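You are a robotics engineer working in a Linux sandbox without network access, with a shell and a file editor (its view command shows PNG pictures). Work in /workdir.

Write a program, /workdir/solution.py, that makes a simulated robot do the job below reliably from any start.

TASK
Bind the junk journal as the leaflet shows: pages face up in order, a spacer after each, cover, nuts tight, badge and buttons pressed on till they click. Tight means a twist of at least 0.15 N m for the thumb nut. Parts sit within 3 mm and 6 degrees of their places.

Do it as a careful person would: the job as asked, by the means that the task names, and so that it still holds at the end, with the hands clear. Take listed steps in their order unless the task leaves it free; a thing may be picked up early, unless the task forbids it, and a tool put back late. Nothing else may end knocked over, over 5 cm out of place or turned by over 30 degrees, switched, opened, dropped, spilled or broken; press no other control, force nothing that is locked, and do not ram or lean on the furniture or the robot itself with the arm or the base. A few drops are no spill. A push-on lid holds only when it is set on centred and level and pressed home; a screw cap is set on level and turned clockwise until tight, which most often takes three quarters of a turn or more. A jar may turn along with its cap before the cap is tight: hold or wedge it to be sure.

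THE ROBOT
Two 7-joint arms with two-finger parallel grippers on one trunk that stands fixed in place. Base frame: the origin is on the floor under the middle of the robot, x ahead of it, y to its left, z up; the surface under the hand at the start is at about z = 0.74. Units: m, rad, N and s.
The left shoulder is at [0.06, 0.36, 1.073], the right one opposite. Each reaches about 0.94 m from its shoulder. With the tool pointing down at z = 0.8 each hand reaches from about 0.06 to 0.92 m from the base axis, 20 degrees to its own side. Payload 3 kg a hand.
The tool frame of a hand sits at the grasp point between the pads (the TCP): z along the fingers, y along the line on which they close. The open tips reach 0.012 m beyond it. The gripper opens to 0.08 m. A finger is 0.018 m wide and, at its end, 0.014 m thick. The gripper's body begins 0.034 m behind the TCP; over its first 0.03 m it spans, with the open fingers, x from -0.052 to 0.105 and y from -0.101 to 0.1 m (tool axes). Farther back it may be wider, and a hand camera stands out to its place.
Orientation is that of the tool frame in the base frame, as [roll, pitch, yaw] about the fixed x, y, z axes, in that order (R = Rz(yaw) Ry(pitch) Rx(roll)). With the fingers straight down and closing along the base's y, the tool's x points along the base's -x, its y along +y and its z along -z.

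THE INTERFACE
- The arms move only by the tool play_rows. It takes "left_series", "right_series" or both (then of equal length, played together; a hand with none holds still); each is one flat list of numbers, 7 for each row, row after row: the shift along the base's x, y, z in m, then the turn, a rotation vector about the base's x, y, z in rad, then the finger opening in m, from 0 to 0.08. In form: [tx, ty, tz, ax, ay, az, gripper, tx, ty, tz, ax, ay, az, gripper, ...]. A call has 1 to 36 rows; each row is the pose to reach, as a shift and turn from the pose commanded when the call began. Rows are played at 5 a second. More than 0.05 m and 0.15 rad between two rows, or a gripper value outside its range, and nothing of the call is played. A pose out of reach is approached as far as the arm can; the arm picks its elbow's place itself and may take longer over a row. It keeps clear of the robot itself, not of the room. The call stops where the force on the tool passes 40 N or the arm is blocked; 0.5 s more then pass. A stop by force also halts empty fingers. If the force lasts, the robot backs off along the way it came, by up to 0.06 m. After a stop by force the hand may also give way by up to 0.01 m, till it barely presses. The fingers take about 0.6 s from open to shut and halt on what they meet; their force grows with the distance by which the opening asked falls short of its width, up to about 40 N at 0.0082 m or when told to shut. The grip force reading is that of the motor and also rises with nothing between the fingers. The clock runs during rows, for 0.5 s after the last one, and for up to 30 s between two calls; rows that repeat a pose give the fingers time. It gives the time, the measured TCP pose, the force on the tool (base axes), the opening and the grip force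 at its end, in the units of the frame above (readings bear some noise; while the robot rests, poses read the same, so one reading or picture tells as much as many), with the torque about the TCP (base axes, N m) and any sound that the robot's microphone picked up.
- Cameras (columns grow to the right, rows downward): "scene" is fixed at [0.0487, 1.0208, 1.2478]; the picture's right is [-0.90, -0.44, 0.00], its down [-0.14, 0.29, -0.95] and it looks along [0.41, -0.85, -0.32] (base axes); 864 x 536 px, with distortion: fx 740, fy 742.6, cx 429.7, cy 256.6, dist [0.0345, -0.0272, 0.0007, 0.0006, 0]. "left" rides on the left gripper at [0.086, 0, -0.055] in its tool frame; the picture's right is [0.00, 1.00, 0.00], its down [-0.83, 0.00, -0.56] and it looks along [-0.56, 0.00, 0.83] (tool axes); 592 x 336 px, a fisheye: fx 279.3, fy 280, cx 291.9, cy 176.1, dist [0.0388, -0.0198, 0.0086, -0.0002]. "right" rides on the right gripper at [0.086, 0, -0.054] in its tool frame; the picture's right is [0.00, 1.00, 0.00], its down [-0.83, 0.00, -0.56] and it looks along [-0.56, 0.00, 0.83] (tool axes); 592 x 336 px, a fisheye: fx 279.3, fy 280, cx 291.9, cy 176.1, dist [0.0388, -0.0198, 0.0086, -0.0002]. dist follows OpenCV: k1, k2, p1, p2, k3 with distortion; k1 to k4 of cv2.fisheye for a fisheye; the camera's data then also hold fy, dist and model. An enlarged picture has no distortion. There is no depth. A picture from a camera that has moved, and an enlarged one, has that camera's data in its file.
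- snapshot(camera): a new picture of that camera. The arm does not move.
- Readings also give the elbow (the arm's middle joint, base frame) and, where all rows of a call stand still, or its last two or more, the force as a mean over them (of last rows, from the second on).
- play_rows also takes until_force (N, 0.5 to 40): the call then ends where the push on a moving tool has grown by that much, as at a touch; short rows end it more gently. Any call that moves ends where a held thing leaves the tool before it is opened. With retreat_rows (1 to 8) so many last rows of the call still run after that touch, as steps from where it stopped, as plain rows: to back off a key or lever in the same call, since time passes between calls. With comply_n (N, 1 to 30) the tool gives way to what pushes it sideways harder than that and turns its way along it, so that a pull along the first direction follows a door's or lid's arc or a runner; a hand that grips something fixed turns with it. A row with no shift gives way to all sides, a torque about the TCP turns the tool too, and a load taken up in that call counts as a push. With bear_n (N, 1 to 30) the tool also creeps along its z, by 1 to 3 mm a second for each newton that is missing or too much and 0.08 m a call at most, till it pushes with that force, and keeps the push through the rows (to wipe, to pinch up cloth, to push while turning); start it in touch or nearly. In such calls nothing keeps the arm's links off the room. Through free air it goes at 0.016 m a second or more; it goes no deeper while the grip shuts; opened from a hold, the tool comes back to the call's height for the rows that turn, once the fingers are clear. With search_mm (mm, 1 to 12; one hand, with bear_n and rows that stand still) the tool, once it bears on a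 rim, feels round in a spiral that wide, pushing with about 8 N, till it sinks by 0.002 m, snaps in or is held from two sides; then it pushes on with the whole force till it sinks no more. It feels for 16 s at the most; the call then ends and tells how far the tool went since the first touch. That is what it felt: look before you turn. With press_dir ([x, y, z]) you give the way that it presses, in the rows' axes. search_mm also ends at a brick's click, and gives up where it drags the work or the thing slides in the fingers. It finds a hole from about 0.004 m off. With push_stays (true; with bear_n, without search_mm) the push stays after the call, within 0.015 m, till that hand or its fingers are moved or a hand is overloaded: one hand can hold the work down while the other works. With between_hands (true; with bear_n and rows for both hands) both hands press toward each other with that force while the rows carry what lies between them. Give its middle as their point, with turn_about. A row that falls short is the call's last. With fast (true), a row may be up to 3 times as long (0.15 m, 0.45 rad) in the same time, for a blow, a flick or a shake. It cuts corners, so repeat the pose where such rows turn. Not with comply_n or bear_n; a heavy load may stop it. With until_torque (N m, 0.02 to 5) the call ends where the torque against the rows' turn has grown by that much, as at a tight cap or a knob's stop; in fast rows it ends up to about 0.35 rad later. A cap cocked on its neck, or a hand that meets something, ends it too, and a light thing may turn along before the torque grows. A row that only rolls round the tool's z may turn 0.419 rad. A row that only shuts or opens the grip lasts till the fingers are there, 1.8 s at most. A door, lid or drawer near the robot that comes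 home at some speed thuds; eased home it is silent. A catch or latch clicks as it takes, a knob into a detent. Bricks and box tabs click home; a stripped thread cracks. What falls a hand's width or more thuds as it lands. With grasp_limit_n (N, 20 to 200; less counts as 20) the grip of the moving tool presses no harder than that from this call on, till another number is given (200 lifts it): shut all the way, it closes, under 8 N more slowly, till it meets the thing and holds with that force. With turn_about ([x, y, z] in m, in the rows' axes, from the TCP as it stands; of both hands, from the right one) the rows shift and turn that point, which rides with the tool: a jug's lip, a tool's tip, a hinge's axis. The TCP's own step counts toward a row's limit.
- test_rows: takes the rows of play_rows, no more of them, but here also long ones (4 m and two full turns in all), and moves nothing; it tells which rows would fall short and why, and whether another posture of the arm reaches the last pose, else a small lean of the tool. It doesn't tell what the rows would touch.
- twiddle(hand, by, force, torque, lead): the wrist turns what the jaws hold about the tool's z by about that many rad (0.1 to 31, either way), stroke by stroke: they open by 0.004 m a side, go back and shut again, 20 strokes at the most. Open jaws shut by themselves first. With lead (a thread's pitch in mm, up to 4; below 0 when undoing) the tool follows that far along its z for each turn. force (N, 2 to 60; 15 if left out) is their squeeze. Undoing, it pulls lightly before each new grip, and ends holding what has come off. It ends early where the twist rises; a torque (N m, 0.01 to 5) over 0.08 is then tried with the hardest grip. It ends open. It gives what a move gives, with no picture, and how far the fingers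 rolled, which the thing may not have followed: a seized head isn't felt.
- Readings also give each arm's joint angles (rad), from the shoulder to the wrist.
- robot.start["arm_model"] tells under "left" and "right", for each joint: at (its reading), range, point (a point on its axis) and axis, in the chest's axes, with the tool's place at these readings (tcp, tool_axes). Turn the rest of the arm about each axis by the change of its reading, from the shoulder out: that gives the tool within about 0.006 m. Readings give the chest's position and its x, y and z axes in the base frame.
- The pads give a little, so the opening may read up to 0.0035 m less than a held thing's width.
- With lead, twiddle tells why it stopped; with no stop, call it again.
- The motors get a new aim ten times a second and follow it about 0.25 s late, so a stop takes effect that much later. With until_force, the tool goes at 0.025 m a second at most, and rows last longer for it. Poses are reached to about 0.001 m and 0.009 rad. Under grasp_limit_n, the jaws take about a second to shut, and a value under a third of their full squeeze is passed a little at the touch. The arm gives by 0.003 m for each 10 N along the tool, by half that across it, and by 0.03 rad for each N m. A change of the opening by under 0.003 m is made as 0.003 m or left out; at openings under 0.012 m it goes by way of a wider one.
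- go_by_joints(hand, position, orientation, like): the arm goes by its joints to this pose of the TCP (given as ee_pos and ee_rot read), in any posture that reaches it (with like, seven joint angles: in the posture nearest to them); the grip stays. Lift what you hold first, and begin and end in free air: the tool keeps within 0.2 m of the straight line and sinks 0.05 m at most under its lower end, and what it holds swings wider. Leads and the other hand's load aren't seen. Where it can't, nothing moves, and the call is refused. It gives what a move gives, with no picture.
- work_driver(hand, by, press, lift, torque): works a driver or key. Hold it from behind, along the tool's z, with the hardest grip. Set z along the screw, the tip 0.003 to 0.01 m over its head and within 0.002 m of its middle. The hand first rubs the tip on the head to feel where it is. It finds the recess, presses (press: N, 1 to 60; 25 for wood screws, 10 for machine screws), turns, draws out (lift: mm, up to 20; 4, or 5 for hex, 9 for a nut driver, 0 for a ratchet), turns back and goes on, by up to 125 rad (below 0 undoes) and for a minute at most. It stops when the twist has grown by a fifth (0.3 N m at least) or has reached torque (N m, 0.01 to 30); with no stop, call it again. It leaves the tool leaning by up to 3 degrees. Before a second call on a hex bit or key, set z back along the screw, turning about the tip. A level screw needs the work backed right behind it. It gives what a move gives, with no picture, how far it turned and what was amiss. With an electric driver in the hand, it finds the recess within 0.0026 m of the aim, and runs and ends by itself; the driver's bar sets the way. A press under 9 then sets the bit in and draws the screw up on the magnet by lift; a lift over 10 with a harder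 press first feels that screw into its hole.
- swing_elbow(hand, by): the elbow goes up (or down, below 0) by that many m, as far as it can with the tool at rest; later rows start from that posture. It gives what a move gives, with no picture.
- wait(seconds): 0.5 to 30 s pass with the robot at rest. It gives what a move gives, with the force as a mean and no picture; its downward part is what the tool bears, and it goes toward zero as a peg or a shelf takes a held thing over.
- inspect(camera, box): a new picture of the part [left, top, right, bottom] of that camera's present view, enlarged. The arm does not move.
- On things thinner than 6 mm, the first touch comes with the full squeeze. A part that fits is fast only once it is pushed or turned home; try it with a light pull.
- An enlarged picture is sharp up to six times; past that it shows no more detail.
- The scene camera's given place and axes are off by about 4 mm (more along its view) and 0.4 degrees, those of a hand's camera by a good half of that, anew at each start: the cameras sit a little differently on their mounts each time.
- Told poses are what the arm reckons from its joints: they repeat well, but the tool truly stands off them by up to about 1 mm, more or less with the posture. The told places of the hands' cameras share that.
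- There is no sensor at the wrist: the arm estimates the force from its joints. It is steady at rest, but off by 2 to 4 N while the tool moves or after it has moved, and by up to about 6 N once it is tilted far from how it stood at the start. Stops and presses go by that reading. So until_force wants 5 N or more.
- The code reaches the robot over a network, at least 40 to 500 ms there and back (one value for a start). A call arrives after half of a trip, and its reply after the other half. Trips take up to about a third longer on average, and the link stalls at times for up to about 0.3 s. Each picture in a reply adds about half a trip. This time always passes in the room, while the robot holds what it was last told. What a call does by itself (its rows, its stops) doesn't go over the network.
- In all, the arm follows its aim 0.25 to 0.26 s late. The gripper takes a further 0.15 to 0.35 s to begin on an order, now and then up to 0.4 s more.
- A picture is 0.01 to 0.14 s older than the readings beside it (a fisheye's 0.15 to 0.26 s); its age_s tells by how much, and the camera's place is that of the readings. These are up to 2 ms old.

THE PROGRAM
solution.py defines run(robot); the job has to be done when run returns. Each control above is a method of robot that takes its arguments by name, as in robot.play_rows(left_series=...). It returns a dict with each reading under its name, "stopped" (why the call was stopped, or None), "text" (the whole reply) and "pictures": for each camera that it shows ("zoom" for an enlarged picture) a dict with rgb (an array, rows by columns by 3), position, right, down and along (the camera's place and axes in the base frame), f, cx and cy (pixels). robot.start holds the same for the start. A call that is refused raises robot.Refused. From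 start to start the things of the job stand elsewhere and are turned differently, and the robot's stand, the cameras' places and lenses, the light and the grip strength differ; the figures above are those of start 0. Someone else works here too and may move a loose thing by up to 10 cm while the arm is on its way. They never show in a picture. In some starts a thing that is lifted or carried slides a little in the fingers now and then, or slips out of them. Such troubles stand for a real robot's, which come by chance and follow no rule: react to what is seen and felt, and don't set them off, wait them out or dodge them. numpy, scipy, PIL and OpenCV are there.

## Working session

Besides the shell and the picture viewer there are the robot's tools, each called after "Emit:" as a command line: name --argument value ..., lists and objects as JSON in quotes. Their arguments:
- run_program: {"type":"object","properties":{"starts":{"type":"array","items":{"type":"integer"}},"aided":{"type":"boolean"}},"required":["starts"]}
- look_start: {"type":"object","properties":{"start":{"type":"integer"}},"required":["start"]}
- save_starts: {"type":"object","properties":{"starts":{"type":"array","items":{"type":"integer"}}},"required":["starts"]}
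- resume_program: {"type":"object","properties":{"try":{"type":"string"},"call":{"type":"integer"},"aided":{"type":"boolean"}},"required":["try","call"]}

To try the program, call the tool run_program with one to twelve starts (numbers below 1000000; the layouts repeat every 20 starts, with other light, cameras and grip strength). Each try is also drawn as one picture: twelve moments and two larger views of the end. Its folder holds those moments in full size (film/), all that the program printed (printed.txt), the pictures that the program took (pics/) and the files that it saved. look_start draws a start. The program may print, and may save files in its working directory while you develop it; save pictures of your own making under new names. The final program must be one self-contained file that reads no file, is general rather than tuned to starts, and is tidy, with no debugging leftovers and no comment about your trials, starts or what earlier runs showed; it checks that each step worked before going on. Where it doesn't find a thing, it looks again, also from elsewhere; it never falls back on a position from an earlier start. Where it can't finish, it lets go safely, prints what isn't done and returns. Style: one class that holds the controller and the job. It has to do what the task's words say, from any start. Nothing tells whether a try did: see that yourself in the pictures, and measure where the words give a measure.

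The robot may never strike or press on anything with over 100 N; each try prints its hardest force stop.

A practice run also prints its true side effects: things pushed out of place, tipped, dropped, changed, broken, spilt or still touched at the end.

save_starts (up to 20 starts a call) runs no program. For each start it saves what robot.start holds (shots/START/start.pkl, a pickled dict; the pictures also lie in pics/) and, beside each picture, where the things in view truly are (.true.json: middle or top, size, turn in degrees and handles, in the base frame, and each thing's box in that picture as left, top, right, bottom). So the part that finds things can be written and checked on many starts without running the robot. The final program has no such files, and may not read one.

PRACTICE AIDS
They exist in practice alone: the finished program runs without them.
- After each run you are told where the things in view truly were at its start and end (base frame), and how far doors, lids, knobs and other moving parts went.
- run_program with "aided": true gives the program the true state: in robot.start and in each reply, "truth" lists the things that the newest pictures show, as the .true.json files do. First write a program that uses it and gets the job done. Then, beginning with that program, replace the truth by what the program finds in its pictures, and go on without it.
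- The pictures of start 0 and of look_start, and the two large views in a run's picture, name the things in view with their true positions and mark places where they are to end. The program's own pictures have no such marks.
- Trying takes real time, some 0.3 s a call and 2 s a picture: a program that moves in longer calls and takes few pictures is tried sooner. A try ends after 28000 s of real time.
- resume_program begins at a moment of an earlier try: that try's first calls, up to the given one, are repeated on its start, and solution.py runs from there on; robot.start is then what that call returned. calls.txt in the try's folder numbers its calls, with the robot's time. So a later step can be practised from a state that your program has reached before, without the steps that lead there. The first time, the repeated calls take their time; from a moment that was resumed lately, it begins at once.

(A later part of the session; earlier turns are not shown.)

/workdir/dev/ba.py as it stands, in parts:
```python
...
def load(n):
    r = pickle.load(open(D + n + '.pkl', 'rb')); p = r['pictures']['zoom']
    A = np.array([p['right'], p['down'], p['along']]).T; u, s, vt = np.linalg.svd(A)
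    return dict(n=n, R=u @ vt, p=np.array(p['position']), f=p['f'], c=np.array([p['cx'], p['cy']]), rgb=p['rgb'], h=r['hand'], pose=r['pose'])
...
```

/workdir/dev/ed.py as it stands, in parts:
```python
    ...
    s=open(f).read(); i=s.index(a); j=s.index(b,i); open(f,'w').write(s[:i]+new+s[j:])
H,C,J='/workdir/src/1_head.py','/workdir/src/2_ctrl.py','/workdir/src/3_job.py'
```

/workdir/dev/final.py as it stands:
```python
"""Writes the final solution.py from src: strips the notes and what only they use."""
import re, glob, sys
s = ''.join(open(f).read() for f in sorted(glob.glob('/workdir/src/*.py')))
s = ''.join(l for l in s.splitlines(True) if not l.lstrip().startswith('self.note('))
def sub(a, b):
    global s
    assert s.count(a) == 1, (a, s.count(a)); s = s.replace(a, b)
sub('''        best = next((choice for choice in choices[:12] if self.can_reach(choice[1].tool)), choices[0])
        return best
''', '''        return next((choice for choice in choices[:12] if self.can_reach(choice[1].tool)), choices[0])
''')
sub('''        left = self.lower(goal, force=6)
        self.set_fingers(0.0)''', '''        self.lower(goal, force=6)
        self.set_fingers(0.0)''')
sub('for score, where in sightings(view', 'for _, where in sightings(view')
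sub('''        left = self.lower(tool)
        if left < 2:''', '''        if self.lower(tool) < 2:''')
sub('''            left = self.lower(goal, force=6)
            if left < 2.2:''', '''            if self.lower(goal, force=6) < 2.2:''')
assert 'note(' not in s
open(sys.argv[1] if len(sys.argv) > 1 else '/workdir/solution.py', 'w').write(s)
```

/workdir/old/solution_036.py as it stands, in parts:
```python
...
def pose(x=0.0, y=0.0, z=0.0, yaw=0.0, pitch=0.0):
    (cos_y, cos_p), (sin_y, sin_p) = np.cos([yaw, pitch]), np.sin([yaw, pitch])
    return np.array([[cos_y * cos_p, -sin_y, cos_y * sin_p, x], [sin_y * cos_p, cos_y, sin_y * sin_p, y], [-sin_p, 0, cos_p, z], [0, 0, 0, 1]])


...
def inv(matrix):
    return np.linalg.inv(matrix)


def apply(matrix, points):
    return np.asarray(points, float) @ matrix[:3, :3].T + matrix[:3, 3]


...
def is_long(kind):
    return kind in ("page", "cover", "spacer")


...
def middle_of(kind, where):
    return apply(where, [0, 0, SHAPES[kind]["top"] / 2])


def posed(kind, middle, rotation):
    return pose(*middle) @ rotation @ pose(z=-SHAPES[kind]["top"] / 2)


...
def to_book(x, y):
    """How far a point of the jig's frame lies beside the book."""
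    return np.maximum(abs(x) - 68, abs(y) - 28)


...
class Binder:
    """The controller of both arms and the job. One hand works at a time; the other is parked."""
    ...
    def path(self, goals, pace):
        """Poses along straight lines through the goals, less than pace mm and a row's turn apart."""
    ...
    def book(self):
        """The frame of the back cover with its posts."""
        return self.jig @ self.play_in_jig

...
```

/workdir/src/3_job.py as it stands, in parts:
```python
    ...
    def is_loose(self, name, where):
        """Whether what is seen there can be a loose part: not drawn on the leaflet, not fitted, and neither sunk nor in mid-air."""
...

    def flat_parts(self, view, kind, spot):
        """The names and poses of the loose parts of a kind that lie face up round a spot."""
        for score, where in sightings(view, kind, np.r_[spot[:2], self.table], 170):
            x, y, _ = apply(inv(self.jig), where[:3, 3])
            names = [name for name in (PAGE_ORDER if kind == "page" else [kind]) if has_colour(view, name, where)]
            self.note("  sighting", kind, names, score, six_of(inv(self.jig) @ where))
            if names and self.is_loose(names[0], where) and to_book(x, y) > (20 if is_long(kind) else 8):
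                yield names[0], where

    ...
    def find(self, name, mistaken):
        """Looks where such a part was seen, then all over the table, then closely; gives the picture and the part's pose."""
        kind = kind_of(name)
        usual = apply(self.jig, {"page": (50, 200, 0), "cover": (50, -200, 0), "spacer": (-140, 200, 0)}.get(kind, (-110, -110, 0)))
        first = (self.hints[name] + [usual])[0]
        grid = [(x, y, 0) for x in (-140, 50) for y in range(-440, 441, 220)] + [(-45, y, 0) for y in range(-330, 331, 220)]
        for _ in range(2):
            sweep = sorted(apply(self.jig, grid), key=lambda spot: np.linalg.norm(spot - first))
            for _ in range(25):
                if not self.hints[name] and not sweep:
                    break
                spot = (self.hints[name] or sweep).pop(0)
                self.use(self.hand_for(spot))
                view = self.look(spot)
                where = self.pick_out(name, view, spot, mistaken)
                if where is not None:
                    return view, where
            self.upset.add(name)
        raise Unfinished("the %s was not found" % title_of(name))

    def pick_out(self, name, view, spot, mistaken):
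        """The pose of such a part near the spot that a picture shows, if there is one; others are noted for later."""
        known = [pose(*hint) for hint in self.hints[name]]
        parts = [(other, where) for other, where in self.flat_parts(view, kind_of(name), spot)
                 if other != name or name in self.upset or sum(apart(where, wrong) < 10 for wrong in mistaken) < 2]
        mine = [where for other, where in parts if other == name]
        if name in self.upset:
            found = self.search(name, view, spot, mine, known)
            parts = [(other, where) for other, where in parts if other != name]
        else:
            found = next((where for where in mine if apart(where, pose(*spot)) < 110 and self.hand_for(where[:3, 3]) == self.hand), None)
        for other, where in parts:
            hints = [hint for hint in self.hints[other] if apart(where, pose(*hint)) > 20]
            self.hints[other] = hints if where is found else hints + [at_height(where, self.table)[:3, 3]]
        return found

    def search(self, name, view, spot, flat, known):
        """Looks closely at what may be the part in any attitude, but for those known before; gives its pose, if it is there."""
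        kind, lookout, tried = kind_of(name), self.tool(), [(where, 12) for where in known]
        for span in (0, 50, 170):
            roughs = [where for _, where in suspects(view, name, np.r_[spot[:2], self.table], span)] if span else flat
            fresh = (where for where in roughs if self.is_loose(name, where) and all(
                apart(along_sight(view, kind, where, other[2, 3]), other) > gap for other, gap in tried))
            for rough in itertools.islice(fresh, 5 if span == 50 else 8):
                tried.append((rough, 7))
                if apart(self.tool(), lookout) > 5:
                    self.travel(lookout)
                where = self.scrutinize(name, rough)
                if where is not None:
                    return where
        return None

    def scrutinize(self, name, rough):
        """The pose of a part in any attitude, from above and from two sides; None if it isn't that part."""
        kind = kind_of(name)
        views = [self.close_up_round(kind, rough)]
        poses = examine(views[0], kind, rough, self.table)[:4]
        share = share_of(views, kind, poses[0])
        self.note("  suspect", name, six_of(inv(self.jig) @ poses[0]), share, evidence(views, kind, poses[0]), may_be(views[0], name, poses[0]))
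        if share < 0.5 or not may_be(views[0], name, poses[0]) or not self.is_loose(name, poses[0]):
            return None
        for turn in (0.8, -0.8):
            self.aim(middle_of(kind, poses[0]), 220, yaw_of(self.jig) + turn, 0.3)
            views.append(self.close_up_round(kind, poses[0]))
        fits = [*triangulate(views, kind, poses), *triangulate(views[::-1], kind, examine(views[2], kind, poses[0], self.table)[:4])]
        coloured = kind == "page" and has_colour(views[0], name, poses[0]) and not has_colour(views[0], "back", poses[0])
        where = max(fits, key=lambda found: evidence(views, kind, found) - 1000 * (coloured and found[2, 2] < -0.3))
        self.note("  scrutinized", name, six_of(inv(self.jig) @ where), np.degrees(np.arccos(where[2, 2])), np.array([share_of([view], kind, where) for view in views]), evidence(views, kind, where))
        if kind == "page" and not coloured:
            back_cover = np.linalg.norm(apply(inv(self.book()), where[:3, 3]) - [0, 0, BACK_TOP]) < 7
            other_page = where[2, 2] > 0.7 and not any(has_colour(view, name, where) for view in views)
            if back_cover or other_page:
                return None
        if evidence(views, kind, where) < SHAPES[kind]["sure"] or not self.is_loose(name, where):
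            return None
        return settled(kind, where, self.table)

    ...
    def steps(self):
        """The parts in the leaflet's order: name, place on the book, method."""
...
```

```bash
cd /workdir; cp -r src old/src_036; cat dev/ed.py; python3 - <<'EOF'
p='/workdir/src/3_job.py'; s=open(p).read()
def sub(a,b):
    global s
    assert s.count(a)==1,(a,s.count(a)); s=s.replace(a,b)
sub('''    def flat_parts(self, view, kind, spot):''','''    def is_buried(self, kind, where):
        """Whether a small part would lie within the book or hang on its side: the edges of the pages can look like one."""
        x, y, z = middle_of(kind, inv(self.book()) @ where)
        return not is_long(kind) and z < self.fitted[-1][1][2, 3] and to_book(x, y) < (15 if z > 32 else 0)

    def flat_parts(self, view, kind, spot):''')
sub('''        for _ in range(2):
            sweep = sorted(''','''        for closely in (False, True):
            sweep = sorted(''')
sub('''                spot = (self.hints[name] or sweep).pop(0)
''','''                spans = (0, 50, 170) if closely or self.hints[name] else (0,)
                spot = (self.hints[name] or sweep).pop(0)
''')
sub('''self.pick_out(name, view, spot, mistaken)''','''self.pick_out(name, view, spot, mistaken, spans)''')
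sub('''def pick_out(self, name, view, spot, mistaken):''','''def pick_out(self, name, view, spot, mistaken, spans):''')
sub('''self.search(name, view, spot, mine, known)''','''self.search(name, view, spot, mine, known, spans)''')
sub('''    def search(self, name, view, spot, flat, known):
        """Looks closely at what may be the part in any attitude, but for those known before; gives its pose, if it is there."""
''','''    def search(self, name, view, spot, flat, known, spans):
        """Looks closely at what may be the part, but for those known before; gives its pose, if it is there.

        A span of 0 stands for those seen flat, any other for what lies in any attitude so far round the spot.
        """
''')
sub('''        for span in (0, 50, 170):
            roughs''','''        for span in spans:
            roughs''')
sub('''SHAPES[kind]["sure"] or not self.is_loose(name, where):''','''SHAPES[kind]["sure"] or not self.is_loose(name, where) or self.is_buried(kind, where):''')
open(p,'w').write(s)
EOF
python3 dev/final.py dev/cand.py && python3 -m py_compile dev/cand.py && diff old/solution_036.py dev/cand.py
cat > dev/t_bur.py <<'EOF'
import sys, types, pickle; sys.path.insert(0,'/workdir/dev')
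from cand import *
b = Binder(types.SimpleNamespace(start=pickle.load(open('/workdir/shots/1002/start.pkl','rb'))))
b.jig = pose(530,-51,739)
st = [(n,p) for n,p,_ in b.steps()]
b.fitted = st[:-1]
for m in [(-74.03,-5.08,63.41),(-71.18,-2.73,46.44),(-70.8,4.37,46.34),(-65.86,3.62,18.06),(-73.97,-3.36,62.97),(-65.46,1.41,19.49),(-69.4,-20.78,50.06),(-70.21,5.11,41.68), None, (10,0,68),(0,40,7.5),(0,31,13.5),(-73,0,22),(-140,-255,2.5),(-101,-142,62)]:
    print(m, m and b.is_buried('button', posed('button', apply(b.jig, m), pose(pitch=1.5))))
b.fitted = []
print(b.is_buried('page', b.jig))
EOF
python3 dev/t_bur.py
```

```text
def sub(f, a, b, n=1):
    s=open(f).read(); assert s.count(a)>=1, (f,a); open(f,'w').write(s.replace(a,b) if n==0 else s.replace(a,b,n))
def between(f, a, b, new):
    s=open(f).read(); i=s.index(a); j=s.index(b,i); open(f,'w').write(s[:i]+new+s[j:])
H,C,J='/workdir/src/1_head.py','/workdir/src/2_ctrl.py','/workdir/src/3_job.py'
1055a1056,1060
>     def is_buried(self, kind, where):
>         """Whether a small part would lie within the book or hang on its side: the edges of the pages can look like one."""
>         x, y, z = middle_of(kind, inv(self.book()) @ where)
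>         return not is_long(kind) and z < self.fitted[-1][1][2, 3] and to_book(x, y) < (15 if z > 32 else 0)
> 
1074c1079
<         for _ in range(2):
---
>         for closely in (False, True):
1078a1084
>                 spans = (0, 50, 170) if closely or self.hints[name] else (0,)
1082c1088
<                 where = self.pick_out(name, view, spot, mistaken)
---
>                 where = self.pick_out(name, view, spot, mistaken, spans)
1088c1094
<     def pick_out(self, name, view, spot, mistaken):
---
>     def pick_out(self, name, view, spot, mistaken, spans):
1095c1101
<             found = self.search(name, view, spot, mine, known)
---
>             found = self.search(name, view, spot, mine, known, spans)
1104,1105c1110,1114
<     def search(self, name, view, spot, flat, known):
<         """Looks closely at what may be the part in any attitude, but for those known before; gives its pose, if it is there."""
---
>     def search(self, name, view, spot, flat, known, spans):
>         """Looks closely at what may be the part, but for those known before; gives its pose, if it is there.
> 
>         A span of 0 stands for those seen flat, any other for what lies in any attitude so far round the spot.
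>         """
1107c1116
<         for span in (0, 50, 170):
---
>         for span in spans:
1139c1148
<         if evidence(views, kind, where) < SHAPES[kind]["sure"] or not self.is_loose(name, where):
---
>         if evidence(views, kind, where) < SHAPES[kind]["sure"] or not self.is_loose(name, where) or self.is_buried(kind, where):
(-74.03, -5.08, 63.41) True
(-71.18, -2.73, 46.44) True
(-70.8, 4.37, 46.34) True
(-65.86, 3.62, 18.06) True
(-73.97, -3.36, 62.97) True
(-65.46, 1.41, 19.49) True
(-69.4, -20.78, 50.06) True
(-70.21, 5.11, 41.68) True
None None
(10, 0, 68) False
(0, 40, 7.5) False
(0, 31, 13.5) False
(-73, 0, 22) False
(-140, -255, 2.5) False
(-101, -142, 62) False
False
```

```bash
cd /workdir; python3 dev/final.py && cp solution.py old/solution_037.py
```

```text
(no output)
```

Emit:
run_program --starts '[1002,1102]'

```text
start 1002: the program ran to its end; ended at 1438 s after 701 calls; force stops 0; side effects: none; picture: runs/038_start1002/film.png
truly, at the start (base frame, m): blue page middle [0.559, 0.175, 0.758], turned -86.0 degrees; spacer strip middle [0.405, 0.275, 0.757], turned -90.0 degrees; red page middle [0.566, -0.186, 0.758], turned -88.0 degrees; spacer strip middle [0.405, 0.225, 0.757], turned -90.0 degrees; yellow page middle [0.558, 0.086, 0.758], turned -90.0 degrees; spacer strip middle [0.405, 0.175, 0.757], turned -90.0 degrees; green page middle [0.574, 0.257, 0.758], turned -86.0 degrees; spacer strip middle [0.405, 0.125, 0.757], turned -90.0 degrees; purple page middle [0.577, -0.359, 0.758], turned -91.0 degrees; spacer strip middle [0.405, 0.075, 0.757], turned -90.0 degrees; front cover middle [0.554, -0.276, 0.758], turned -86.0 degrees; thumb nut middle [0.317, -0.019, 0.746], turned 22.0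 degrees; thumb nut middle [0.364, -0.377, 0.746], turned -71.0 degrees; mask badge middle [0.333, -0.132, 0.744], turned -173.0 degrees; bone button middle [0.413, -0.355, 0.744], turned -29.0 degrees; bone button middle [0.399, -0.056, 0.744], turned 82.0 degrees
truly, at the end (base frame, m): blue page middle [0.53, -0.051, 0.764], turned -90.0 degrees; spacer strip middle [0.53, -0.032, 0.765], turned -90.0 degrees; red page middle [0.53, -0.051, 0.773], turned -90.0 degrees; spacer strip middle [0.53, -0.031, 0.799], turned -90.0 degrees; yellow page middle [0.53, -0.05, 0.781], turned -90.0 degrees; spacer strip middle [0.53, -0.031, 0.774], turned -90.0 degrees; green page middle [0.53, -0.051, 0.789], turned -90.0 degrees; spacer strip middle [0.53, -0.031, 0.782], turned -90.0 degrees; purple page middle [0.53, -0.05, 0.798], turned -90.0 degrees; spacer strip middle [0.53, -0.031, 0.791], turned -90.0 degrees; front cover middle [0.53, -0.05, 0.807], turned -90.0 degrees; thumb nut middle [0.488, -0.031, 0.812], turned -18.0 degrees; thumb nut middle [0.572, -0.031, 0.812], turned -53.0 degrees; mask badge middle [0.53, -0.059, 0.81], turned -89.0 degrees; bone button middle [0.483, -0.061, 0.811], turned 21.0 degrees; bone button middle [0.577, -0.061, 0.811], turned 29.0 degrees
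The nut got away.
The journal is bound.

start 1102: the program ran to its end; ended at 1289 s after 667 calls; force stops 0; side effects: none; picture: runs/038_start1102/film.png
truly, at the start (base frame, m): blue page middle [0.559, 0.175, 0.758], turned -86.0 degrees; spacer strip middle [0.405, 0.275, 0.757], turned -90.0 degrees; red page middle [0.566, -0.186, 0.758], turned -88.0 degrees; spacer strip middle [0.405, 0.225, 0.757], turned -90.0 degrees; yellow page middle [0.558, 0.086, 0.758], turned -90.0 degrees; spacer strip middle [0.405, 0.175, 0.757], turned -90.0 degrees; green page middle [0.575, 0.257, 0.758], turned -86.0 degrees; spacer strip middle [0.405, 0.125, 0.757], turned -90.0 degrees; purple page middle [0.577, -0.359, 0.758], turned -91.0 degrees; spacer strip middle [0.405, 0.075, 0.757], turned -90.0 degrees; front cover middle [0.554, -0.277, 0.758], turned -86.0 degrees; thumb nut middle [0.317, -0.019, 0.746], turned 22.0 degrees; thumb nut middle [0.364, -0.378, 0.746], turned -71.0 degrees; mask badge middle [0.333, -0.132, 0.744], turned -173.0 degrees; bone button middle [0.413, -0.355, 0.744], turned -29.0 degrees; bone button middle [0.399, -0.056, 0.744], turned 82.0 degrees
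truly, at the end (base frame, m): blue page middle [0.529, -0.051, 0.764], turned -90.0 degrees; spacer strip middle [0.529, -0.032, 0.765], turned -90.0 degrees; red page middle [0.53, -0.05, 0.773], turned -90.0 degrees; spacer strip middle [0.53, -0.032, 0.799], turned -89.0 degrees; yellow page middle [0.53, -0.05, 0.781], turned -90.0 degrees; spacer strip middle [0.53, -0.031, 0.774], turned -90.0 degrees; green page middle [0.53, -0.05, 0.789], turned -90.0 degrees; spacer strip middle [0.53, -0.031, 0.782], turned -90.0 degrees; purple page middle [0.53, -0.05, 0.798], turned -90.0 degrees; spacer strip middle [0.53, -0.032, 0.791], turned -90.0 degrees; front cover middle [0.53, -0.05, 0.807], turned -90.0 degrees; thumb nut middle [0.488, -0.032, 0.812], turned -30.0 degrees; thumb nut middle [0.572, -0.032, 0.812], turned -75.0 degrees; mask badge middle [0.53, -0.059, 0.81], turned -90.0 degrees; bone button middle [0.483, -0.061, 0.811], turned 21.0 degrees; bone button middle [0.577, -0.061, 0.811], turned 31.0 degrees
The journal is bound.
```

```bash
cd /workdir; cmp solution.py old/solution_037.py && echo same
```

```text
same
```

Emit:
run_program --starts '[1121,1124,1127,1129,1131,1132,1135,1136,1143,1148,1153,1158]'

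```text
start 1121: the program ran to its end; ended at 1228 s after 585 calls; force stops 0; side effects: none; picture: runs/039_start1121/film.png
truly, at the start (base frame, m): blue page middle [0.67, 0.125, 0.758], turned -90.0 degrees; spacer strip middle [0.505, 0.225, 0.757], turned -90.0 degrees; red page middle [0.668, -0.243, 0.758], turned -94.0 degrees; spacer strip middle [0.505, 0.175, 0.757], turned -90.0 degrees; yellow page middle [0.682, 0.038, 0.758], turned -100.0 degrees; spacer strip middle [0.505, 0.125, 0.757], turned -90.0 degrees; green page middle [0.677, 0.222, 0.758], turned -89.0 degrees; spacer strip middle [0.505, 0.075, 0.757], turned -90.0 degrees; purple page middle [0.686, -0.409, 0.758], turned -95.0 degrees; spacer strip middle [0.505, 0.025, 0.757], turned -90.0 degrees; front cover middle [0.666, -0.324, 0.758], turned -88.0 degrees; thumb nut middle [0.744, -0.176, 0.746], turned -113.0 degrees; thumb nut middle [0.426, -0.273, 0.746], turned 172.0 degrees; mask badge middle [0.497, -0.165, 0.744], turned -62.0 degrees; bone button middle [0.414, -0.085, 0.744], turned -6.0 degrees; bone button middle [0.438, -0.156, 0.744], turned -138.0 degrees
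truly, at the end (base frame, m): blue page middle [0.631, -0.1, 0.764], turned -90.0 degrees; spacer strip middle [0.631, -0.081, 0.765], turned -90.0 degrees; red page middle [0.63, -0.1, 0.773], turned -90.0 degrees; spacer strip middle [0.631, -0.082, 0.799], turned -90.0 degrees; yellow page middle [0.63, -0.1, 0.781], turned -90.0 degrees; spacer strip middle [0.631, -0.081, 0.774], turned -90.0 degrees; green page middle [0.631, -0.1, 0.789], turned -90.0 degrees; spacer strip middle [0.631, -0.081, 0.782], turned -90.0 degrees; purple page middle [0.631, -0.1, 0.798], turned -90.0 degrees; spacer strip middle [0.631, -0.081, 0.791], turned -90.0 degrees; front cover middle [0.631, -0.1, 0.807], turned -90.0 degrees; thumb nut middle [0.588, -0.081, 0.812], turned -170.0 degrees; thumb nut middle [0.672, -0.082, 0.812], turned 172.0 degrees; mask badge middle [0.631, -0.109, 0.81], turned -90.0 degrees; bone button middle [0.678, -0.111, 0.811], turned -65.0 degrees; bone button middle [0.584, -0.111, 0.811], turned -87.0 degrees
The journal is bound.

start 1124: the program ran to its end; ended at 1768 s after 868 calls; force stops 1, the hardest at 40 N; side effects: none; picture: runs/039_start1124/film.png
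truly, at the start (base frame, m): blue page middle [0.62, 0.067, 0.758], turned -89.0 degrees; spacer strip middle [0.455, 0.175, 0.757], turned -90.0 degrees; red page middle [0.616, -0.285, 0.758], turned -86.0 degrees; spacer strip middle [0.455, 0.125, 0.757], turned -90.0 degrees; yellow page middle [0.629, -0.011, 0.758], turned -88.0 degrees; spacer strip middle [0.455, 0.075, 0.757], turned -90.0 degrees; green page middle [0.62, 0.165, 0.758], turned -90.0 degrees; spacer strip middle [0.455, 0.025, 0.757], turned -90.0 degrees; purple page middle [0.62, -0.465, 0.758], turned -90.0 degrees; spacer strip middle [0.455, -0.025, 0.757], turned -90.0 degrees; front cover middle [0.624, -0.368, 0.758], turned -92.0 degrees; thumb nut middle [0.4, -0.474, 0.746], turned -149.0 degrees; thumb nut middle [0.481, -0.26, 0.746], turned -131.0 degrees; mask badge middle [0.438, -0.345, 0.744], turned 103.0 degrees; bone button middle [0.362, -0.138, 0.744], turned 102.0 degrees; bone button middle [0.372, -0.404, 0.744], turned 21.0 degrees
truly, at the end (base frame, m): blue page middle [0.58, -0.151, 0.764], turned -90.0 degrees; spacer strip middle [0.58, -0.132, 0.765], turned -90.0 degrees; red page middle [0.58, -0.15, 0.773], turned -90.0 degrees; spacer strip middle [0.58, -0.131, 0.799], turned -90.0 degrees; yellow page middle [0.58, -0.15, 0.781], turned -90.0 degrees; spacer strip middle [0.58, -0.131, 0.774], turned -90.0 degrees; green page middle [0.58, -0.15, 0.789], turned -90.0 degrees; spacer strip middle [0.58, -0.131, 0.782], turned -90.0 degrees; purple page middle [0.581, -0.15, 0.798], turned -90.0 degrees; spacer strip middle [0.58, -0.131, 0.791], turned -90.0 degrees; front cover middle [0.58, -0.15, 0.807], turned -90.0 degrees; thumb nut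 middle [0.538, -0.131, 0.812], turned -157.0 degrees; thumb nut middle [0.622, -0.131, 0.812], turned -123.0 degrees; mask badge middle [0.58, -0.159, 0.81], turned -90.0 degrees; bone button middle [0.533, -0.161, 0.811], turned 153.0 degrees; bone button middle [0.627, -0.161, 0.811], turned -68.0 degrees
The spacer got away.
The journal is bound.

start 1127: the program ran to its end; ended at 1286 s after 625 calls; force stops 0; side effects: none; picture: runs/039_start1127/film.png
truly, at the start (base frame, m): blue page middle [0.574, 0.069, 0.758], turned -89.0 degrees; spacer strip middle [0.405, 0.175, 0.757], turned -90.0 degrees; red page middle [0.569, -0.281, 0.758], turned -89.0 degrees; spacer strip middle [0.405, 0.125, 0.757], turned -90.0 degrees; yellow page middle [0.558, -0.008, 0.758], turned -91.0 degrees; spacer strip middle [0.405, 0.075, 0.757], turned -90.0 degrees; green page middle [0.567, 0.169, 0.758], turned -96.0 degrees; spacer strip middle [0.405, 0.025, 0.757], turned -90.0 degrees; purple page middle [0.578, -0.466, 0.758], turned -93.0 degrees; spacer strip middle [0.405, -0.025, 0.757], turned -90.0 degrees; front cover middle [0.555, -0.373, 0.758], turned -83.0 degrees; thumb nut middle [0.388, -0.438, 0.746], turned -49.0 degrees; thumb nut middle [0.449, -0.251, 0.746], turned 12.0 degrees; mask badge middle [0.445, -0.368, 0.744], turned -18.0 degrees; bone button middle [0.57, -0.557, 0.744], turned -45.0 degrees; bone button middle [0.385, -0.249, 0.744], turned 132.0 degrees
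truly, at the end (base frame, m): blue page middle [0.53, -0.151, 0.764], turned -91.0 degrees; spacer strip middle [0.53, -0.131, 0.765], turned -91.0 degrees; red page middle [0.53, -0.15, 0.773], turned -91.0 degrees; spacer strip middle [0.53, -0.132, 0.799], turned -90.0 degrees; yellow page middle [0.53, -0.15, 0.781], turned -90.0 degrees; spacer strip middle [0.53, -0.131, 0.774], turned -90.0 degrees; green page middle [0.53, -0.15, 0.789], turned -90.0 degrees; spacer strip middle [0.53, -0.131, 0.782], turned -90.0 degrees; purple page middle [0.53, -0.15, 0.798], turned -90.0 degrees; spacer strip middle [0.53, -0.131, 0.791], turned -90.0 degrees; front cover middle [0.53, -0.15, 0.807], turned -90.0 degrees; thumb nut middle [0.488, -0.131, 0.812], turned -83.0 degrees; thumb nut middle [0.572, -0.131, 0.812], turned 33.0 degrees; mask badge middle [0.53, -0.159, 0.81], turned -90.0 degrees; bone button middle [0.483, -0.161, 0.811], turned 4.0 degrees; bone button middle [0.577, -0.161, 0.811], turned 86.0 degrees
The journal is bound.

start 1129: the program ran to its end; ended at 1264 s after 573 calls; force stops 0; side effects: none; picture: runs/039_start1129/film.png
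truly, at the start (base frame, m): blue page middle [0.57, 0.175, 0.758], turned -90.0 degrees; spacer strip middle [0.405, 0.275, 0.757], turned -90.0 degrees; red page middle [0.563, -0.19, 0.758], turned -89.0 degrees; spacer strip middle [0.405, 0.225, 0.757], turned -90.0 degrees; yellow page middle [0.561, 0.09, 0.758], turned -96.0 degrees; spacer strip middle [0.405, 0.175, 0.757], turned -90.0 degrees; green page middle [0.584, 0.256, 0.758], turned -87.0 degrees; spacer strip middle [0.405, 0.125, 0.757], turned -90.0 degrees; purple page middle [0.569, -0.361, 0.758], turned -89.0 degrees; spacer strip middle [0.405, 0.075, 0.757], turned -90.0 degrees; front cover middle [0.563, -0.274, 0.758], turned -80.0 degrees; thumb nut middle [0.339, -0.09, 0.746], turned -35.0 degrees; thumb nut middle [0.402, -0.005, 0.746], turned -125.0 degrees; mask badge middle [0.435, -0.147, 0.744], turned -178.0 degrees; bone button middle [0.336, -0.254, 0.744], turned 146.0 degrees; bone button middle [0.678, -0.343, 0.744], turned 178.0 degrees
truly, at the end (base frame, m): blue page middle [0.53, -0.051, 0.764], turned -90.0 degrees; spacer strip middle [0.53, -0.032, 0.791], turned -89.0 degrees; red page middle [0.53, -0.05, 0.773], turned -90.0 degrees; spacer strip middle [0.531, -0.032, 0.782], turned -90.0 degrees; yellow page middle [0.531, -0.051, 0.781], turned -90.0 degrees; spacer strip middle [0.53, -0.032, 0.774], turned -89.0 degrees; green page middle [0.531, -0.051, 0.789], turned -89.0 degrees; spacer strip middle [0.53, -0.032, 0.799], turned -90.0 degrees; purple page middle [0.531, -0.05, 0.798], turned -89.0 degrees; spacer strip middle [0.53, -0.032, 0.765], turned -90.0 degrees; front cover middle [0.531, -0.05, 0.807], turned -90.0 degrees; thumb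 nut middle [0.488, -0.032, 0.812], turned -129.0 degrees; thumb nut middle [0.572, -0.032, 0.812], turned -167.0 degrees; mask badge middle [0.531, -0.059, 0.81], turned -90.0 degrees; bone button middle [0.578, -0.061, 0.811], turned 156.0 degrees; bone button middle [0.484, -0.061, 0.811], turned -122.0 degrees
The journal is bound.

start 1131: the program ran to its end; ended at 1216 s after 581 calls; force stops 0; side effects: none; picture: runs/039_start1131/film.png
truly, at the start (base frame, m): blue page middle [0.508, 0.075, 0.758], turned -94.0 degrees; spacer strip middle [0.355, 0.175, 0.757], turned -90.0 degrees; red page middle [0.52, -0.285, 0.758], turned -90.0 degrees; spacer strip middle [0.355, 0.125, 0.757], turned -90.0 degrees; yellow page middle [0.528, -0.011, 0.758], turned -93.0 degrees; spacer strip middle [0.355, 0.075, 0.757], turned -90.0 degrees; green page middle [0.52, 0.165, 0.758], turned -88.0 degrees; spacer strip middle [0.355, 0.025, 0.757], turned -90.0 degrees; purple page middle [0.536, -0.459, 0.758], turned -98.0 degrees; spacer strip middle [0.355, -0.025, 0.757], turned -90.0 degrees; front cover middle [0.514, -0.369, 0.758], turned -82.0 degrees; thumb nut middle [0.409, -0.357, 0.746], turned 140.0 degrees; thumb nut middle [0.561, -0.586, 0.746], turned -51.0 degrees; mask badge middle [0.294, -0.448, 0.744], turned 94.0 degrees; bone button middle [0.409, -0.312, 0.744], turned 62.0 degrees; bone button middle [0.323, -0.185, 0.744], turned -47.0 degrees
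truly, at the end (base frame, m): blue page middle [0.481, -0.15, 0.764], turned -90.0 degrees; spacer strip middle [0.481, -0.131, 0.765], turned -90.0 degrees; red page middle [0.48, -0.15, 0.773], turned -90.0 degrees; spacer strip middle [0.48, -0.131, 0.799], turned -90.0 degrees; yellow page middle [0.48, -0.15, 0.781], turned -90.0 degrees; spacer strip middle [0.48, -0.131, 0.774], turned -90.0 degrees; green page middle [0.48, -0.15, 0.789], turned -90.0 degrees; spacer strip middle [0.48, -0.13, 0.782], turned -90.0 degrees; purple page middle [0.48, -0.15, 0.798], turned -90.0 degrees; spacer strip middle [0.48, -0.131, 0.791], turned -90.0 degrees; front cover middle [0.48, -0.149, 0.807], turned -90.0 degrees; thumb nut middle [0.522, -0.131, 0.812], turned 110.0 degrees; thumb nut middle [0.438, -0.131, 0.812], turned -68.0 degrees; mask badge middle [0.48, -0.158, 0.81], turned -90.0 degrees; bone button middle [0.527, -0.16, 0.811], turned 12.0 degrees; bone button middle [0.433, -0.16, 0.811], turned 3.0 degrees
The journal is bound.

start 1132: the program ran to its end; ended at 1373 s after 600 calls; force stops 0; side effects: none; picture: runs/039_start1132/film.png
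truly, at the start (base frame, m): blue page middle [0.557, 0.133, 0.758], turned -92.0 degrees; spacer strip middle [0.405, 0.225, 0.757], turned -90.0 degrees; red page middle [0.574, -0.231, 0.758], turned -87.0 degrees; spacer strip middle [0.405, 0.175, 0.757], turned -90.0 degrees; yellow page middle [0.581, 0.044, 0.758], turned -87.0 degrees; spacer strip middle [0.405, 0.125, 0.757], turned -90.0 degrees; green page middle [0.57, 0.215, 0.758], turned -90.0 degrees; spacer strip middle [0.405, 0.075, 0.757], turned -90.0 degrees; purple page middle [0.57, -0.415, 0.758], turned -90.0 degrees; spacer strip middle [0.405, 0.025, 0.757], turned -90.0 degrees; front cover middle [0.562, -0.328, 0.758], turned -81.0 degrees; thumb nut middle [0.347, -0.324, 0.746], turned -1.0 degrees; thumb nut middle [0.396, -0.08, 0.746], turned -117.0 degrees; mask badge middle [0.325, -0.233, 0.744], turned -174.0 degrees; bone button middle [0.651, -0.091, 0.744], turned -14.0 degrees; bone button middle [0.371, -0.276, 0.744], turned 173.0 degrees
truly, at the end (base frame, m): blue page middle [0.53, -0.101, 0.764], turned -90.0 degrees; spacer strip middle [0.529, -0.082, 0.765], turned -90.0 degrees; red page middle [0.529, -0.1, 0.773], turned -90.0 degrees; spacer strip middle [0.53, -0.081, 0.799], turned -90.0 degrees; yellow page middle [0.529, -0.101, 0.781], turned -90.0 degrees; spacer strip middle [0.53, -0.082, 0.774], turned -90.0 degrees; green page middle [0.53, -0.101, 0.789], turned -90.0 degrees; spacer strip middle [0.529, -0.082, 0.782], turned -90.0 degrees; purple page middle [0.53, -0.101, 0.798], turned -90.0 degrees; spacer strip middle [0.53, -0.082, 0.791], turned -90.0 degrees; front cover middle [0.53, -0.1, 0.807], turned -90.0 degrees; thumb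 nut middle [0.488, -0.082, 0.812], turned -80.0 degrees; thumb nut middle [0.572, -0.082, 0.812], turned -159.0 degrees; mask badge middle [0.53, -0.109, 0.81], turned -90.0 degrees; bone button middle [0.483, -0.111, 0.811], turned 13.0 degrees; bone button middle [0.577, -0.111, 0.811], turned 122.0 degrees
The journal is bound.

start 1135: the program ran to its end; ended at 1360 s after 609 calls; force stops 0; side effects: none; picture: runs/039_start1135/film.png
truly, at the start (base frame, m): blue page middle [0.566, 0.124, 0.758], turned -96.0 degrees; spacer strip middle [0.405, 0.225, 0.757], turned -90.0 degrees; red page middle [0.565, -0.232, 0.758], turned -89.0 degrees; spacer strip middle [0.405, 0.175, 0.757], turned -90.0 degrees; yellow page middle [0.57, 0.035, 0.758], turned -90.0 degrees; spacer strip middle [0.405, 0.125, 0.757], turned -90.0 degrees; green page middle [0.556, 0.211, 0.758], turned -91.0 degrees; spacer strip middle [0.405, 0.075, 0.757], turned -90.0 degrees; purple page middle [0.572, -0.41, 0.758], turned -82.0 degrees; spacer strip middle [0.405, 0.025, 0.757], turned -90.0 degrees; front cover middle [0.576, -0.316, 0.758], turned -88.0 degrees; thumb nut middle [0.316, -0.058, 0.746], turned 127.0 degrees; thumb nut middle [0.669, -0.135, 0.746], turned 60.0 degrees; mask badge middle [0.451, -0.207, 0.744], turned 177.0 degrees; bone button middle [0.41, -0.11, 0.744], turned 30.0 degrees; bone button middle [0.33, -0.127, 0.744], turned 126.0 degrees
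truly, at the end (base frame, m): blue page middle [0.53, -0.101, 0.764], turned -90.0 degrees; spacer strip middle [0.53, -0.082, 0.765], turned -90.0 degrees; red page middle [0.53, -0.101, 0.773], turned -90.0 degrees; spacer strip middle [0.531, -0.081, 0.799], turned -90.0 degrees; yellow page middle [0.53, -0.1, 0.781], turned -90.0 degrees; spacer strip middle [0.531, -0.081, 0.774], turned -90.0 degrees; green page middle [0.53, -0.101, 0.789], turned -90.0 degrees; spacer strip middle [0.531, -0.081, 0.782], turned -90.0 degrees; purple page middle [0.531, -0.1, 0.798], turned -90.0 degrees; spacer strip middle [0.531, -0.082, 0.791], turned -90.0 degrees; front cover middle [0.531, -0.1, 0.807], turned -90.0 degrees; thumb nut middle [0.572, -0.082, 0.812], turned 99.0 degrees; thumb nut middle [0.488, -0.082, 0.812], turned -16.0 degrees; mask badge middle [0.531, -0.109, 0.81], turned -89.0 degrees; bone button middle [0.484, -0.111, 0.811], turned -70.0 degrees; bone button middle [0.578, -0.111, 0.811], turned 77.0 degrees
The journal is bound.

start 1136: the program ran to its end; ended at 1313 s after 636 calls; force stops 0; side effects: none; picture: runs/039_start1136/film.png
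truly, at the start (base frame, m): blue page middle [0.57, 0.019, 0.758], turned -89.0 degrees; spacer strip middle [0.405, 0.125, 0.757], turned -90.0 degrees; red page middle [0.57, -0.335, 0.758], turned -90.0 degrees; spacer strip middle [0.405, 0.075, 0.757], turned -90.0 degrees; yellow page middle [0.574, -0.06, 0.758], turned -94.0 degrees; spacer strip middle [0.405, 0.025, 0.757], turned -90.0 degrees; green page middle [0.562, 0.107, 0.758], turned -83.0 degrees; spacer strip middle [0.405, -0.025, 0.757], turned -90.0 degrees; purple page middle [0.579, -0.508, 0.758], turned -91.0 degrees; spacer strip middle [0.405, -0.075, 0.757], turned -90.0 degrees; front cover middle [0.562, -0.422, 0.758], turned -84.0 degrees; thumb nut middle [0.366, -0.135, 0.746], turned -49.0 degrees; thumb nut middle [0.418, -0.3, 0.746], turned -66.0 degrees; mask badge middle [0.359, -0.513, 0.744], turned 149.0 degrees; bone button middle [0.348, -0.203, 0.744], turned -126.0 degrees; bone button middle [0.391, -0.236, 0.744], turned -26.0 degrees
truly, at the end (base frame, m): blue page middle [0.53, -0.2, 0.764], turned -90.0 degrees; spacer strip middle [0.53, -0.181, 0.765], turned -90.0 degrees; red page middle [0.53, -0.201, 0.773], turned -90.0 degrees; spacer strip middle [0.53, -0.181, 0.799], turned -90.0 degrees; yellow page middle [0.53, -0.2, 0.781], turned -90.0 degrees; spacer strip middle [0.53, -0.181, 0.774], turned -90.0 degrees; green page middle [0.53, -0.2, 0.789], turned -90.0 degrees; spacer strip middle [0.53, -0.181, 0.782], turned -90.0 degrees; purple page middle [0.531, -0.2, 0.798], turned -90.0 degrees; spacer strip middle [0.53, -0.181, 0.791], turned -90.0 degrees; front cover middle [0.53, -0.2, 0.807], turned -90.0 degrees; thumb nut middle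 [0.488, -0.181, 0.812], turned -78.0 degrees; thumb nut middle [0.572, -0.181, 0.812], turned -128.0 degrees; mask badge middle [0.53, -0.209, 0.81], turned -90.0 degrees; bone button middle [0.577, -0.211, 0.811], turned -176.0 degrees; bone button middle [0.483, -0.211, 0.811], turned 24.0 degrees
The journal is bound.

start 1143: the program ran to its end; ended at 4170 s after 1848 calls; force stops 0; side effects: none; picture: runs/039_start1143/film.png
truly, at the start (base frame, m): blue page middle [0.571, 0.069, 0.758], turned -92.0 degrees; spacer strip middle [0.405, 0.175, 0.757], turned -90.0 degrees; red page middle [0.565, -0.292, 0.758], turned -90.0 degrees; spacer strip middle [0.405, 0.125, 0.757], turned -90.0 degrees; yellow page middle [0.57, -0.015, 0.758], turned -90.0 degrees; spacer strip middle [0.405, 0.075, 0.757], turned -90.0 degrees; green page middle [0.563, 0.164, 0.758], turned -95.0 degrees; spacer strip middle [0.405, 0.025, 0.757], turned -90.0 degrees; purple page middle [0.57, -0.465, 0.758], turned -90.0 degrees; spacer strip middle [0.405, -0.025, 0.757], turned -90.0 degrees; front cover middle [0.564, -0.381, 0.758], turned -86.0 degrees; thumb nut middle [0.628, -0.081, 0.746], turned 59.0 degrees; thumb nut middle [0.339, -0.397, 0.746], turned -175.0 degrees; mask badge middle [0.541, -0.226, 0.744], turned -63.0 degrees; bone button middle [0.368, -0.204, 0.744], turned 132.0 degrees; bone button middle [0.414, -0.319, 0.744], turned 21.0 degrees
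truly, at the end (base frame, m): blue page middle [0.53, -0.15, 0.764], turned -90.0 degrees; spacer strip middle [0.53, -0.131, 0.765], turned -90.0 degrees; red page middle [0.53, -0.15, 0.773], turned -90.0 degrees; spacer strip middle [0.53, -0.131, 0.799], turned -90.0 degrees; yellow page middle [0.53, -0.15, 0.781], turned -90.0 degrees; spacer strip middle [0.53, -0.131, 0.774], turned -90.0 degrees; green page middle [0.53, -0.15, 0.789], turned -90.0 degrees; spacer strip middle [0.53, -0.131, 0.782], turned -90.0 degrees; purple page middle [0.53, -0.15, 0.798], turned -90.0 degrees; spacer strip middle [0.53, -0.131, 0.791], turned -90.0 degrees; front cover middle [0.53, -0.15, 0.807], turned -90.0 degrees; thumb nut middle [0.488, -0.131, 0.812], turned -12.0 degrees; thumb nut middle [0.572, -0.131, 0.812], turned -147.0 degrees; mask badge middle [0.53, -0.159, 0.81], turned -90.0 degrees; bone button middle [0.483, -0.161, 0.811], turned 168.0 degrees; bone button middle [0.577, -0.161, 0.811], turned -30.0 degrees
The journal is bound.

start 1148: the program ran to its end; ended at 1355 s after 648 calls; force stops 0; side effects: none; picture: runs/039_start1148/film.png
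truly, at the start (base frame, m): blue page middle [0.606, 0.026, 0.758], turned -84.0 degrees; spacer strip middle [0.455, 0.125, 0.757], turned -90.0 degrees; red page middle [0.619, -0.333, 0.758], turned -84.0 degrees; spacer strip middle [0.455, 0.075, 0.757], turned -90.0 degrees; yellow page middle [0.628, -0.061, 0.758], turned -85.0 degrees; spacer strip middle [0.455, 0.025, 0.757], turned -90.0 degrees; green page middle [0.626, 0.112, 0.758], turned -94.0 degrees; spacer strip middle [0.455, -0.012, 0.748], turned -90.0 degrees; purple page middle [0.613, -0.513, 0.758], turned -83.0 degrees; spacer strip middle [0.455, -0.075, 0.757], turned -90.0 degrees; front cover middle [0.619, -0.424, 0.758], turned -93.0 degrees; thumb nut middle [0.488, -0.293, 0.746], turned -49.0 degrees; thumb nut middle [0.579, -0.619, 0.746], turned -80.0 degrees; mask badge middle [0.39, -0.271, 0.744], turned 70.0 degrees; bone button middle [0.358, -0.155, 0.744], turned 58.0 degrees; bone button middle [0.36, -0.469, 0.744], turned 66.0 degrees
truly, at the end (base frame, m): blue page middle [0.58, -0.2, 0.764], turned -90.0 degrees; spacer strip middle [0.58, -0.181, 0.765], turned -90.0 degrees; red page middle [0.58, -0.2, 0.773], turned -90.0 degrees; spacer strip middle [0.58, -0.182, 0.791], turned -90.0 degrees; yellow page middle [0.58, -0.201, 0.781], turned -90.0 degrees; spacer strip middle [0.58, -0.182, 0.774], turned -90.0 degrees; green page middle [0.58, -0.201, 0.789], turned -90.0 degrees; spacer strip middle [0.58, -0.182, 0.782], turned -90.0 degrees; purple page middle [0.58, -0.201, 0.798], turned -90.0 degrees; spacer strip middle [0.58, -0.181, 0.799], turned -90.0 degrees; front cover middle [0.58, -0.2, 0.807], turned -90.0 degrees; thumb nut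 middle [0.622, -0.181, 0.812], turned -25.0 degrees; thumb nut middle [0.538, -0.181, 0.812], turned -113.0 degrees; mask badge middle [0.58, -0.209, 0.81], turned -90.0 degrees; bone button middle [0.533, -0.211, 0.811], turned 107.0 degrees; bone button middle [0.627, -0.211, 0.811], turned 16.0 degrees
The blue page got away.
The yellow page got away.
The journal is bound.

start 1153: the program ran to its end; ended at 1214 s after 602 calls; force stops 0; side effects: none; picture: runs/039_start1153/film.png
truly, at the start (base frame, m): blue page middle [0.503, 0.133, 0.758], turned -85.0 degrees; spacer strip middle [0.355, 0.225, 0.757], turned -90.0 degrees; red page middle [0.518, -0.235, 0.758], turned -80.0 degrees; spacer strip middle [0.355, 0.175, 0.757], turned -90.0 degrees; yellow page middle [0.512, 0.032, 0.758], turned -98.0 degrees; spacer strip middle [0.355, 0.125, 0.757], turned -90.0 degrees; green page middle [0.528, 0.219, 0.758], turned -95.0 degrees; spacer strip middle [0.355, 0.075, 0.757], turned -90.0 degrees; purple page middle [0.505, -0.423, 0.758], turned -90.0 degrees; spacer strip middle [0.355, 0.025, 0.757], turned -90.0 degrees; front cover middle [0.516, -0.329, 0.758], turned -93.0 degrees; thumb nut middle [0.346, -0.253, 0.746], turned 141.0 degrees; thumb nut middle [0.286, -0.169, 0.746], turned 86.0 degrees; mask badge middle [0.393, -0.421, 0.744], turned -35.0 degrees; bone button middle [0.344, -0.127, 0.744], turned 88.0 degrees; bone button middle [0.284, -0.065, 0.744], turned 110.0 degrees
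truly, at the end (base frame, m): blue page middle [0.479, -0.101, 0.764], turned -90.0 degrees; spacer strip middle [0.48, -0.082, 0.765], turned -89.0 degrees; red page middle [0.48, -0.1, 0.773], turned -90.0 degrees; spacer strip middle [0.48, -0.082, 0.799], turned -90.0 degrees; yellow page middle [0.48, -0.1, 0.781], turned -90.0 degrees; spacer strip middle [0.48, -0.081, 0.774], turned -90.0 degrees; green page middle [0.48, -0.101, 0.789], turned -90.0 degrees; spacer strip middle [0.48, -0.082, 0.782], turned -90.0 degrees; purple page middle [0.48, -0.101, 0.798], turned -90.0 degrees; spacer strip middle [0.48, -0.082, 0.791], turned -90.0 degrees; front cover middle [0.48, -0.1, 0.807], turned -90.0 degrees; thumb nut middle [0.522, -0.081, 0.812], turned 87.0 degrees; thumb nut middle [0.438, -0.082, 0.812], turned 56.0 degrees; mask badge middle [0.48, -0.109, 0.81], turned -90.0 degrees; bone button middle [0.433, -0.111, 0.811], turned 137.0 degrees; bone button middle [0.527, -0.111, 0.811], turned 59.0 degrees
The journal is bound.

start 1158: the program ran to its end; ended at 1374 s after 622 calls; force stops 0; side effects: none; picture: runs/039_start1158/film.png
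truly, at the start (base frame, m): blue page middle [0.755, 0.181, 0.758], turned -94.0 degrees; spacer strip middle [0.605, 0.275, 0.757], turned -90.0 degrees; red page middle [0.755, -0.186, 0.758], turned -85.0 degrees; spacer strip middle [0.605, 0.225, 0.757], turned -90.0 degrees; yellow page middle [0.778, 0.081, 0.758], turned -85.0 degrees; spacer strip middle [0.605, 0.175, 0.757], turned -90.0 degrees; green page middle [0.76, 0.272, 0.758], turned -89.0 degrees; spacer strip middle [0.605, 0.125, 0.757], turned -90.0 degrees; purple page middle [0.786, -0.361, 0.758], turned -96.0 degrees; spacer strip middle [0.605, 0.075, 0.757], turned -90.0 degrees; front cover middle [0.773, -0.27, 0.758], turned -95.0 degrees; thumb nut middle [0.518, -0.002, 0.746], turned 100.0 degrees; thumb nut middle [0.526, -0.307, 0.746], turned 38.0 degrees; mask badge middle [0.609, -0.093, 0.744], turned 80.0 degrees; bone button middle [0.808, -0.453, 0.744], turned -48.0 degrees; bone button middle [0.591, -0.032, 0.744], turned 54.0 degrees
truly, at the end (base frame, m): blue page middle [0.73, -0.05, 0.764], turned -91.0 degrees; spacer strip middle [0.73, -0.031, 0.765], turned -91.0 degrees; red page middle [0.731, -0.051, 0.773], turned -90.0 degrees; spacer strip middle [0.731, -0.031, 0.799], turned -90.0 degrees; yellow page middle [0.73, -0.05, 0.781], turned -90.0 degrees; spacer strip middle [0.73, -0.032, 0.782], turned -90.0 degrees; green page middle [0.73, -0.051, 0.789], turned -90.0 degrees; spacer strip middle [0.73, -0.031, 0.774], turned -90.0 degrees; purple page middle [0.73, -0.05, 0.798], turned -90.0 degrees; spacer strip middle [0.73, -0.031, 0.791], turned -90.0 degrees; front cover middle [0.73, -0.05, 0.807], turned -90.0 degrees; thumb nut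 middle [0.688, -0.031, 0.812], turned 59.0 degrees; thumb nut middle [0.772, -0.031, 0.812], turned -110.0 degrees; mask badge middle [0.73, -0.059, 0.81], turned -90.0 degrees; bone button middle [0.683, -0.061, 0.811], turned 2.0 degrees; bone button middle [0.777, -0.061, 0.811], turned 5.0 degrees
The journal is bound.
```

```bash
cd /workdir; cmp solution.py old/solution_037.py && cmp solution.py runs/039_start1143/solution.py && echo same; grep -nE "note\(|open\(|pickle|truth|start [0-9]|trial " solution.py; grep -n "twiddle" runs/039_start1143/calls.txt | sed -n '1p;$p'; grep -c inspect runs/039_start1143/calls.txt; python3 dev/sheet.py runs/039_start1143 0 0 10 1 >/dev/null 2>&1; cat dev/sheet.py; awk '$4=="test_rows"||$4=="twiddle"{printf "%s:%s ", $1, substr($4,1,2)}' runs/039_start1143/calls.txt
```

```text
same
1648:1648 3580.6 s twiddle
1740:1740 4007.0 s twiddle
797
import glob, sys
from PIL import Image, ImageDraw
run, lo, hi, w, cols = sys.argv[1], int(sys.argv[2]), int(sys.argv[3]), int(sys.argv[4]), int(sys.argv[5])
num = lambda p: int(p.split('/')[-1].split('_')[0])
f = [p for p in sorted(glob.glob(f'/workdir/runs/{run}/pics/*zoom.png'), key=num) if lo <= num(p) <= hi]
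sheet = Image.new('RGB', (cols*w, w*((len(f)+cols-1)//cols)), 'white')
for i, p in enumerate(f):
    im = Image.open(p).convert('RGB'); im.thumbnail((w, w)); im = im.point(lambda v: int(255*(v/255)**0.7))
    ImageDraw.Draw(im).text((2, 2), str(num(p)), fill='cyan')
    sheet.paste(im, (w*(i % cols), w*(i//cols)))
sheet.save('/workdir/dev/sheet.png'); print(len(f))
38:te 72:te 119:te 151:te 173:te 203:te 229:te 263:te 313:te 318:te 378:te 418:te 859:te 1049:te 1576:te 1607:te 1619:te 1626:te 1648:tw 1653:tw 1658:tw 1663:tw 1668:tw 1684:te 1697:te 1726:tw 1728:tw 1730:tw 1735:tw 1740:tw 1748:te 1760:te 1767:te 1793:te 1822:te 1827:te 
```

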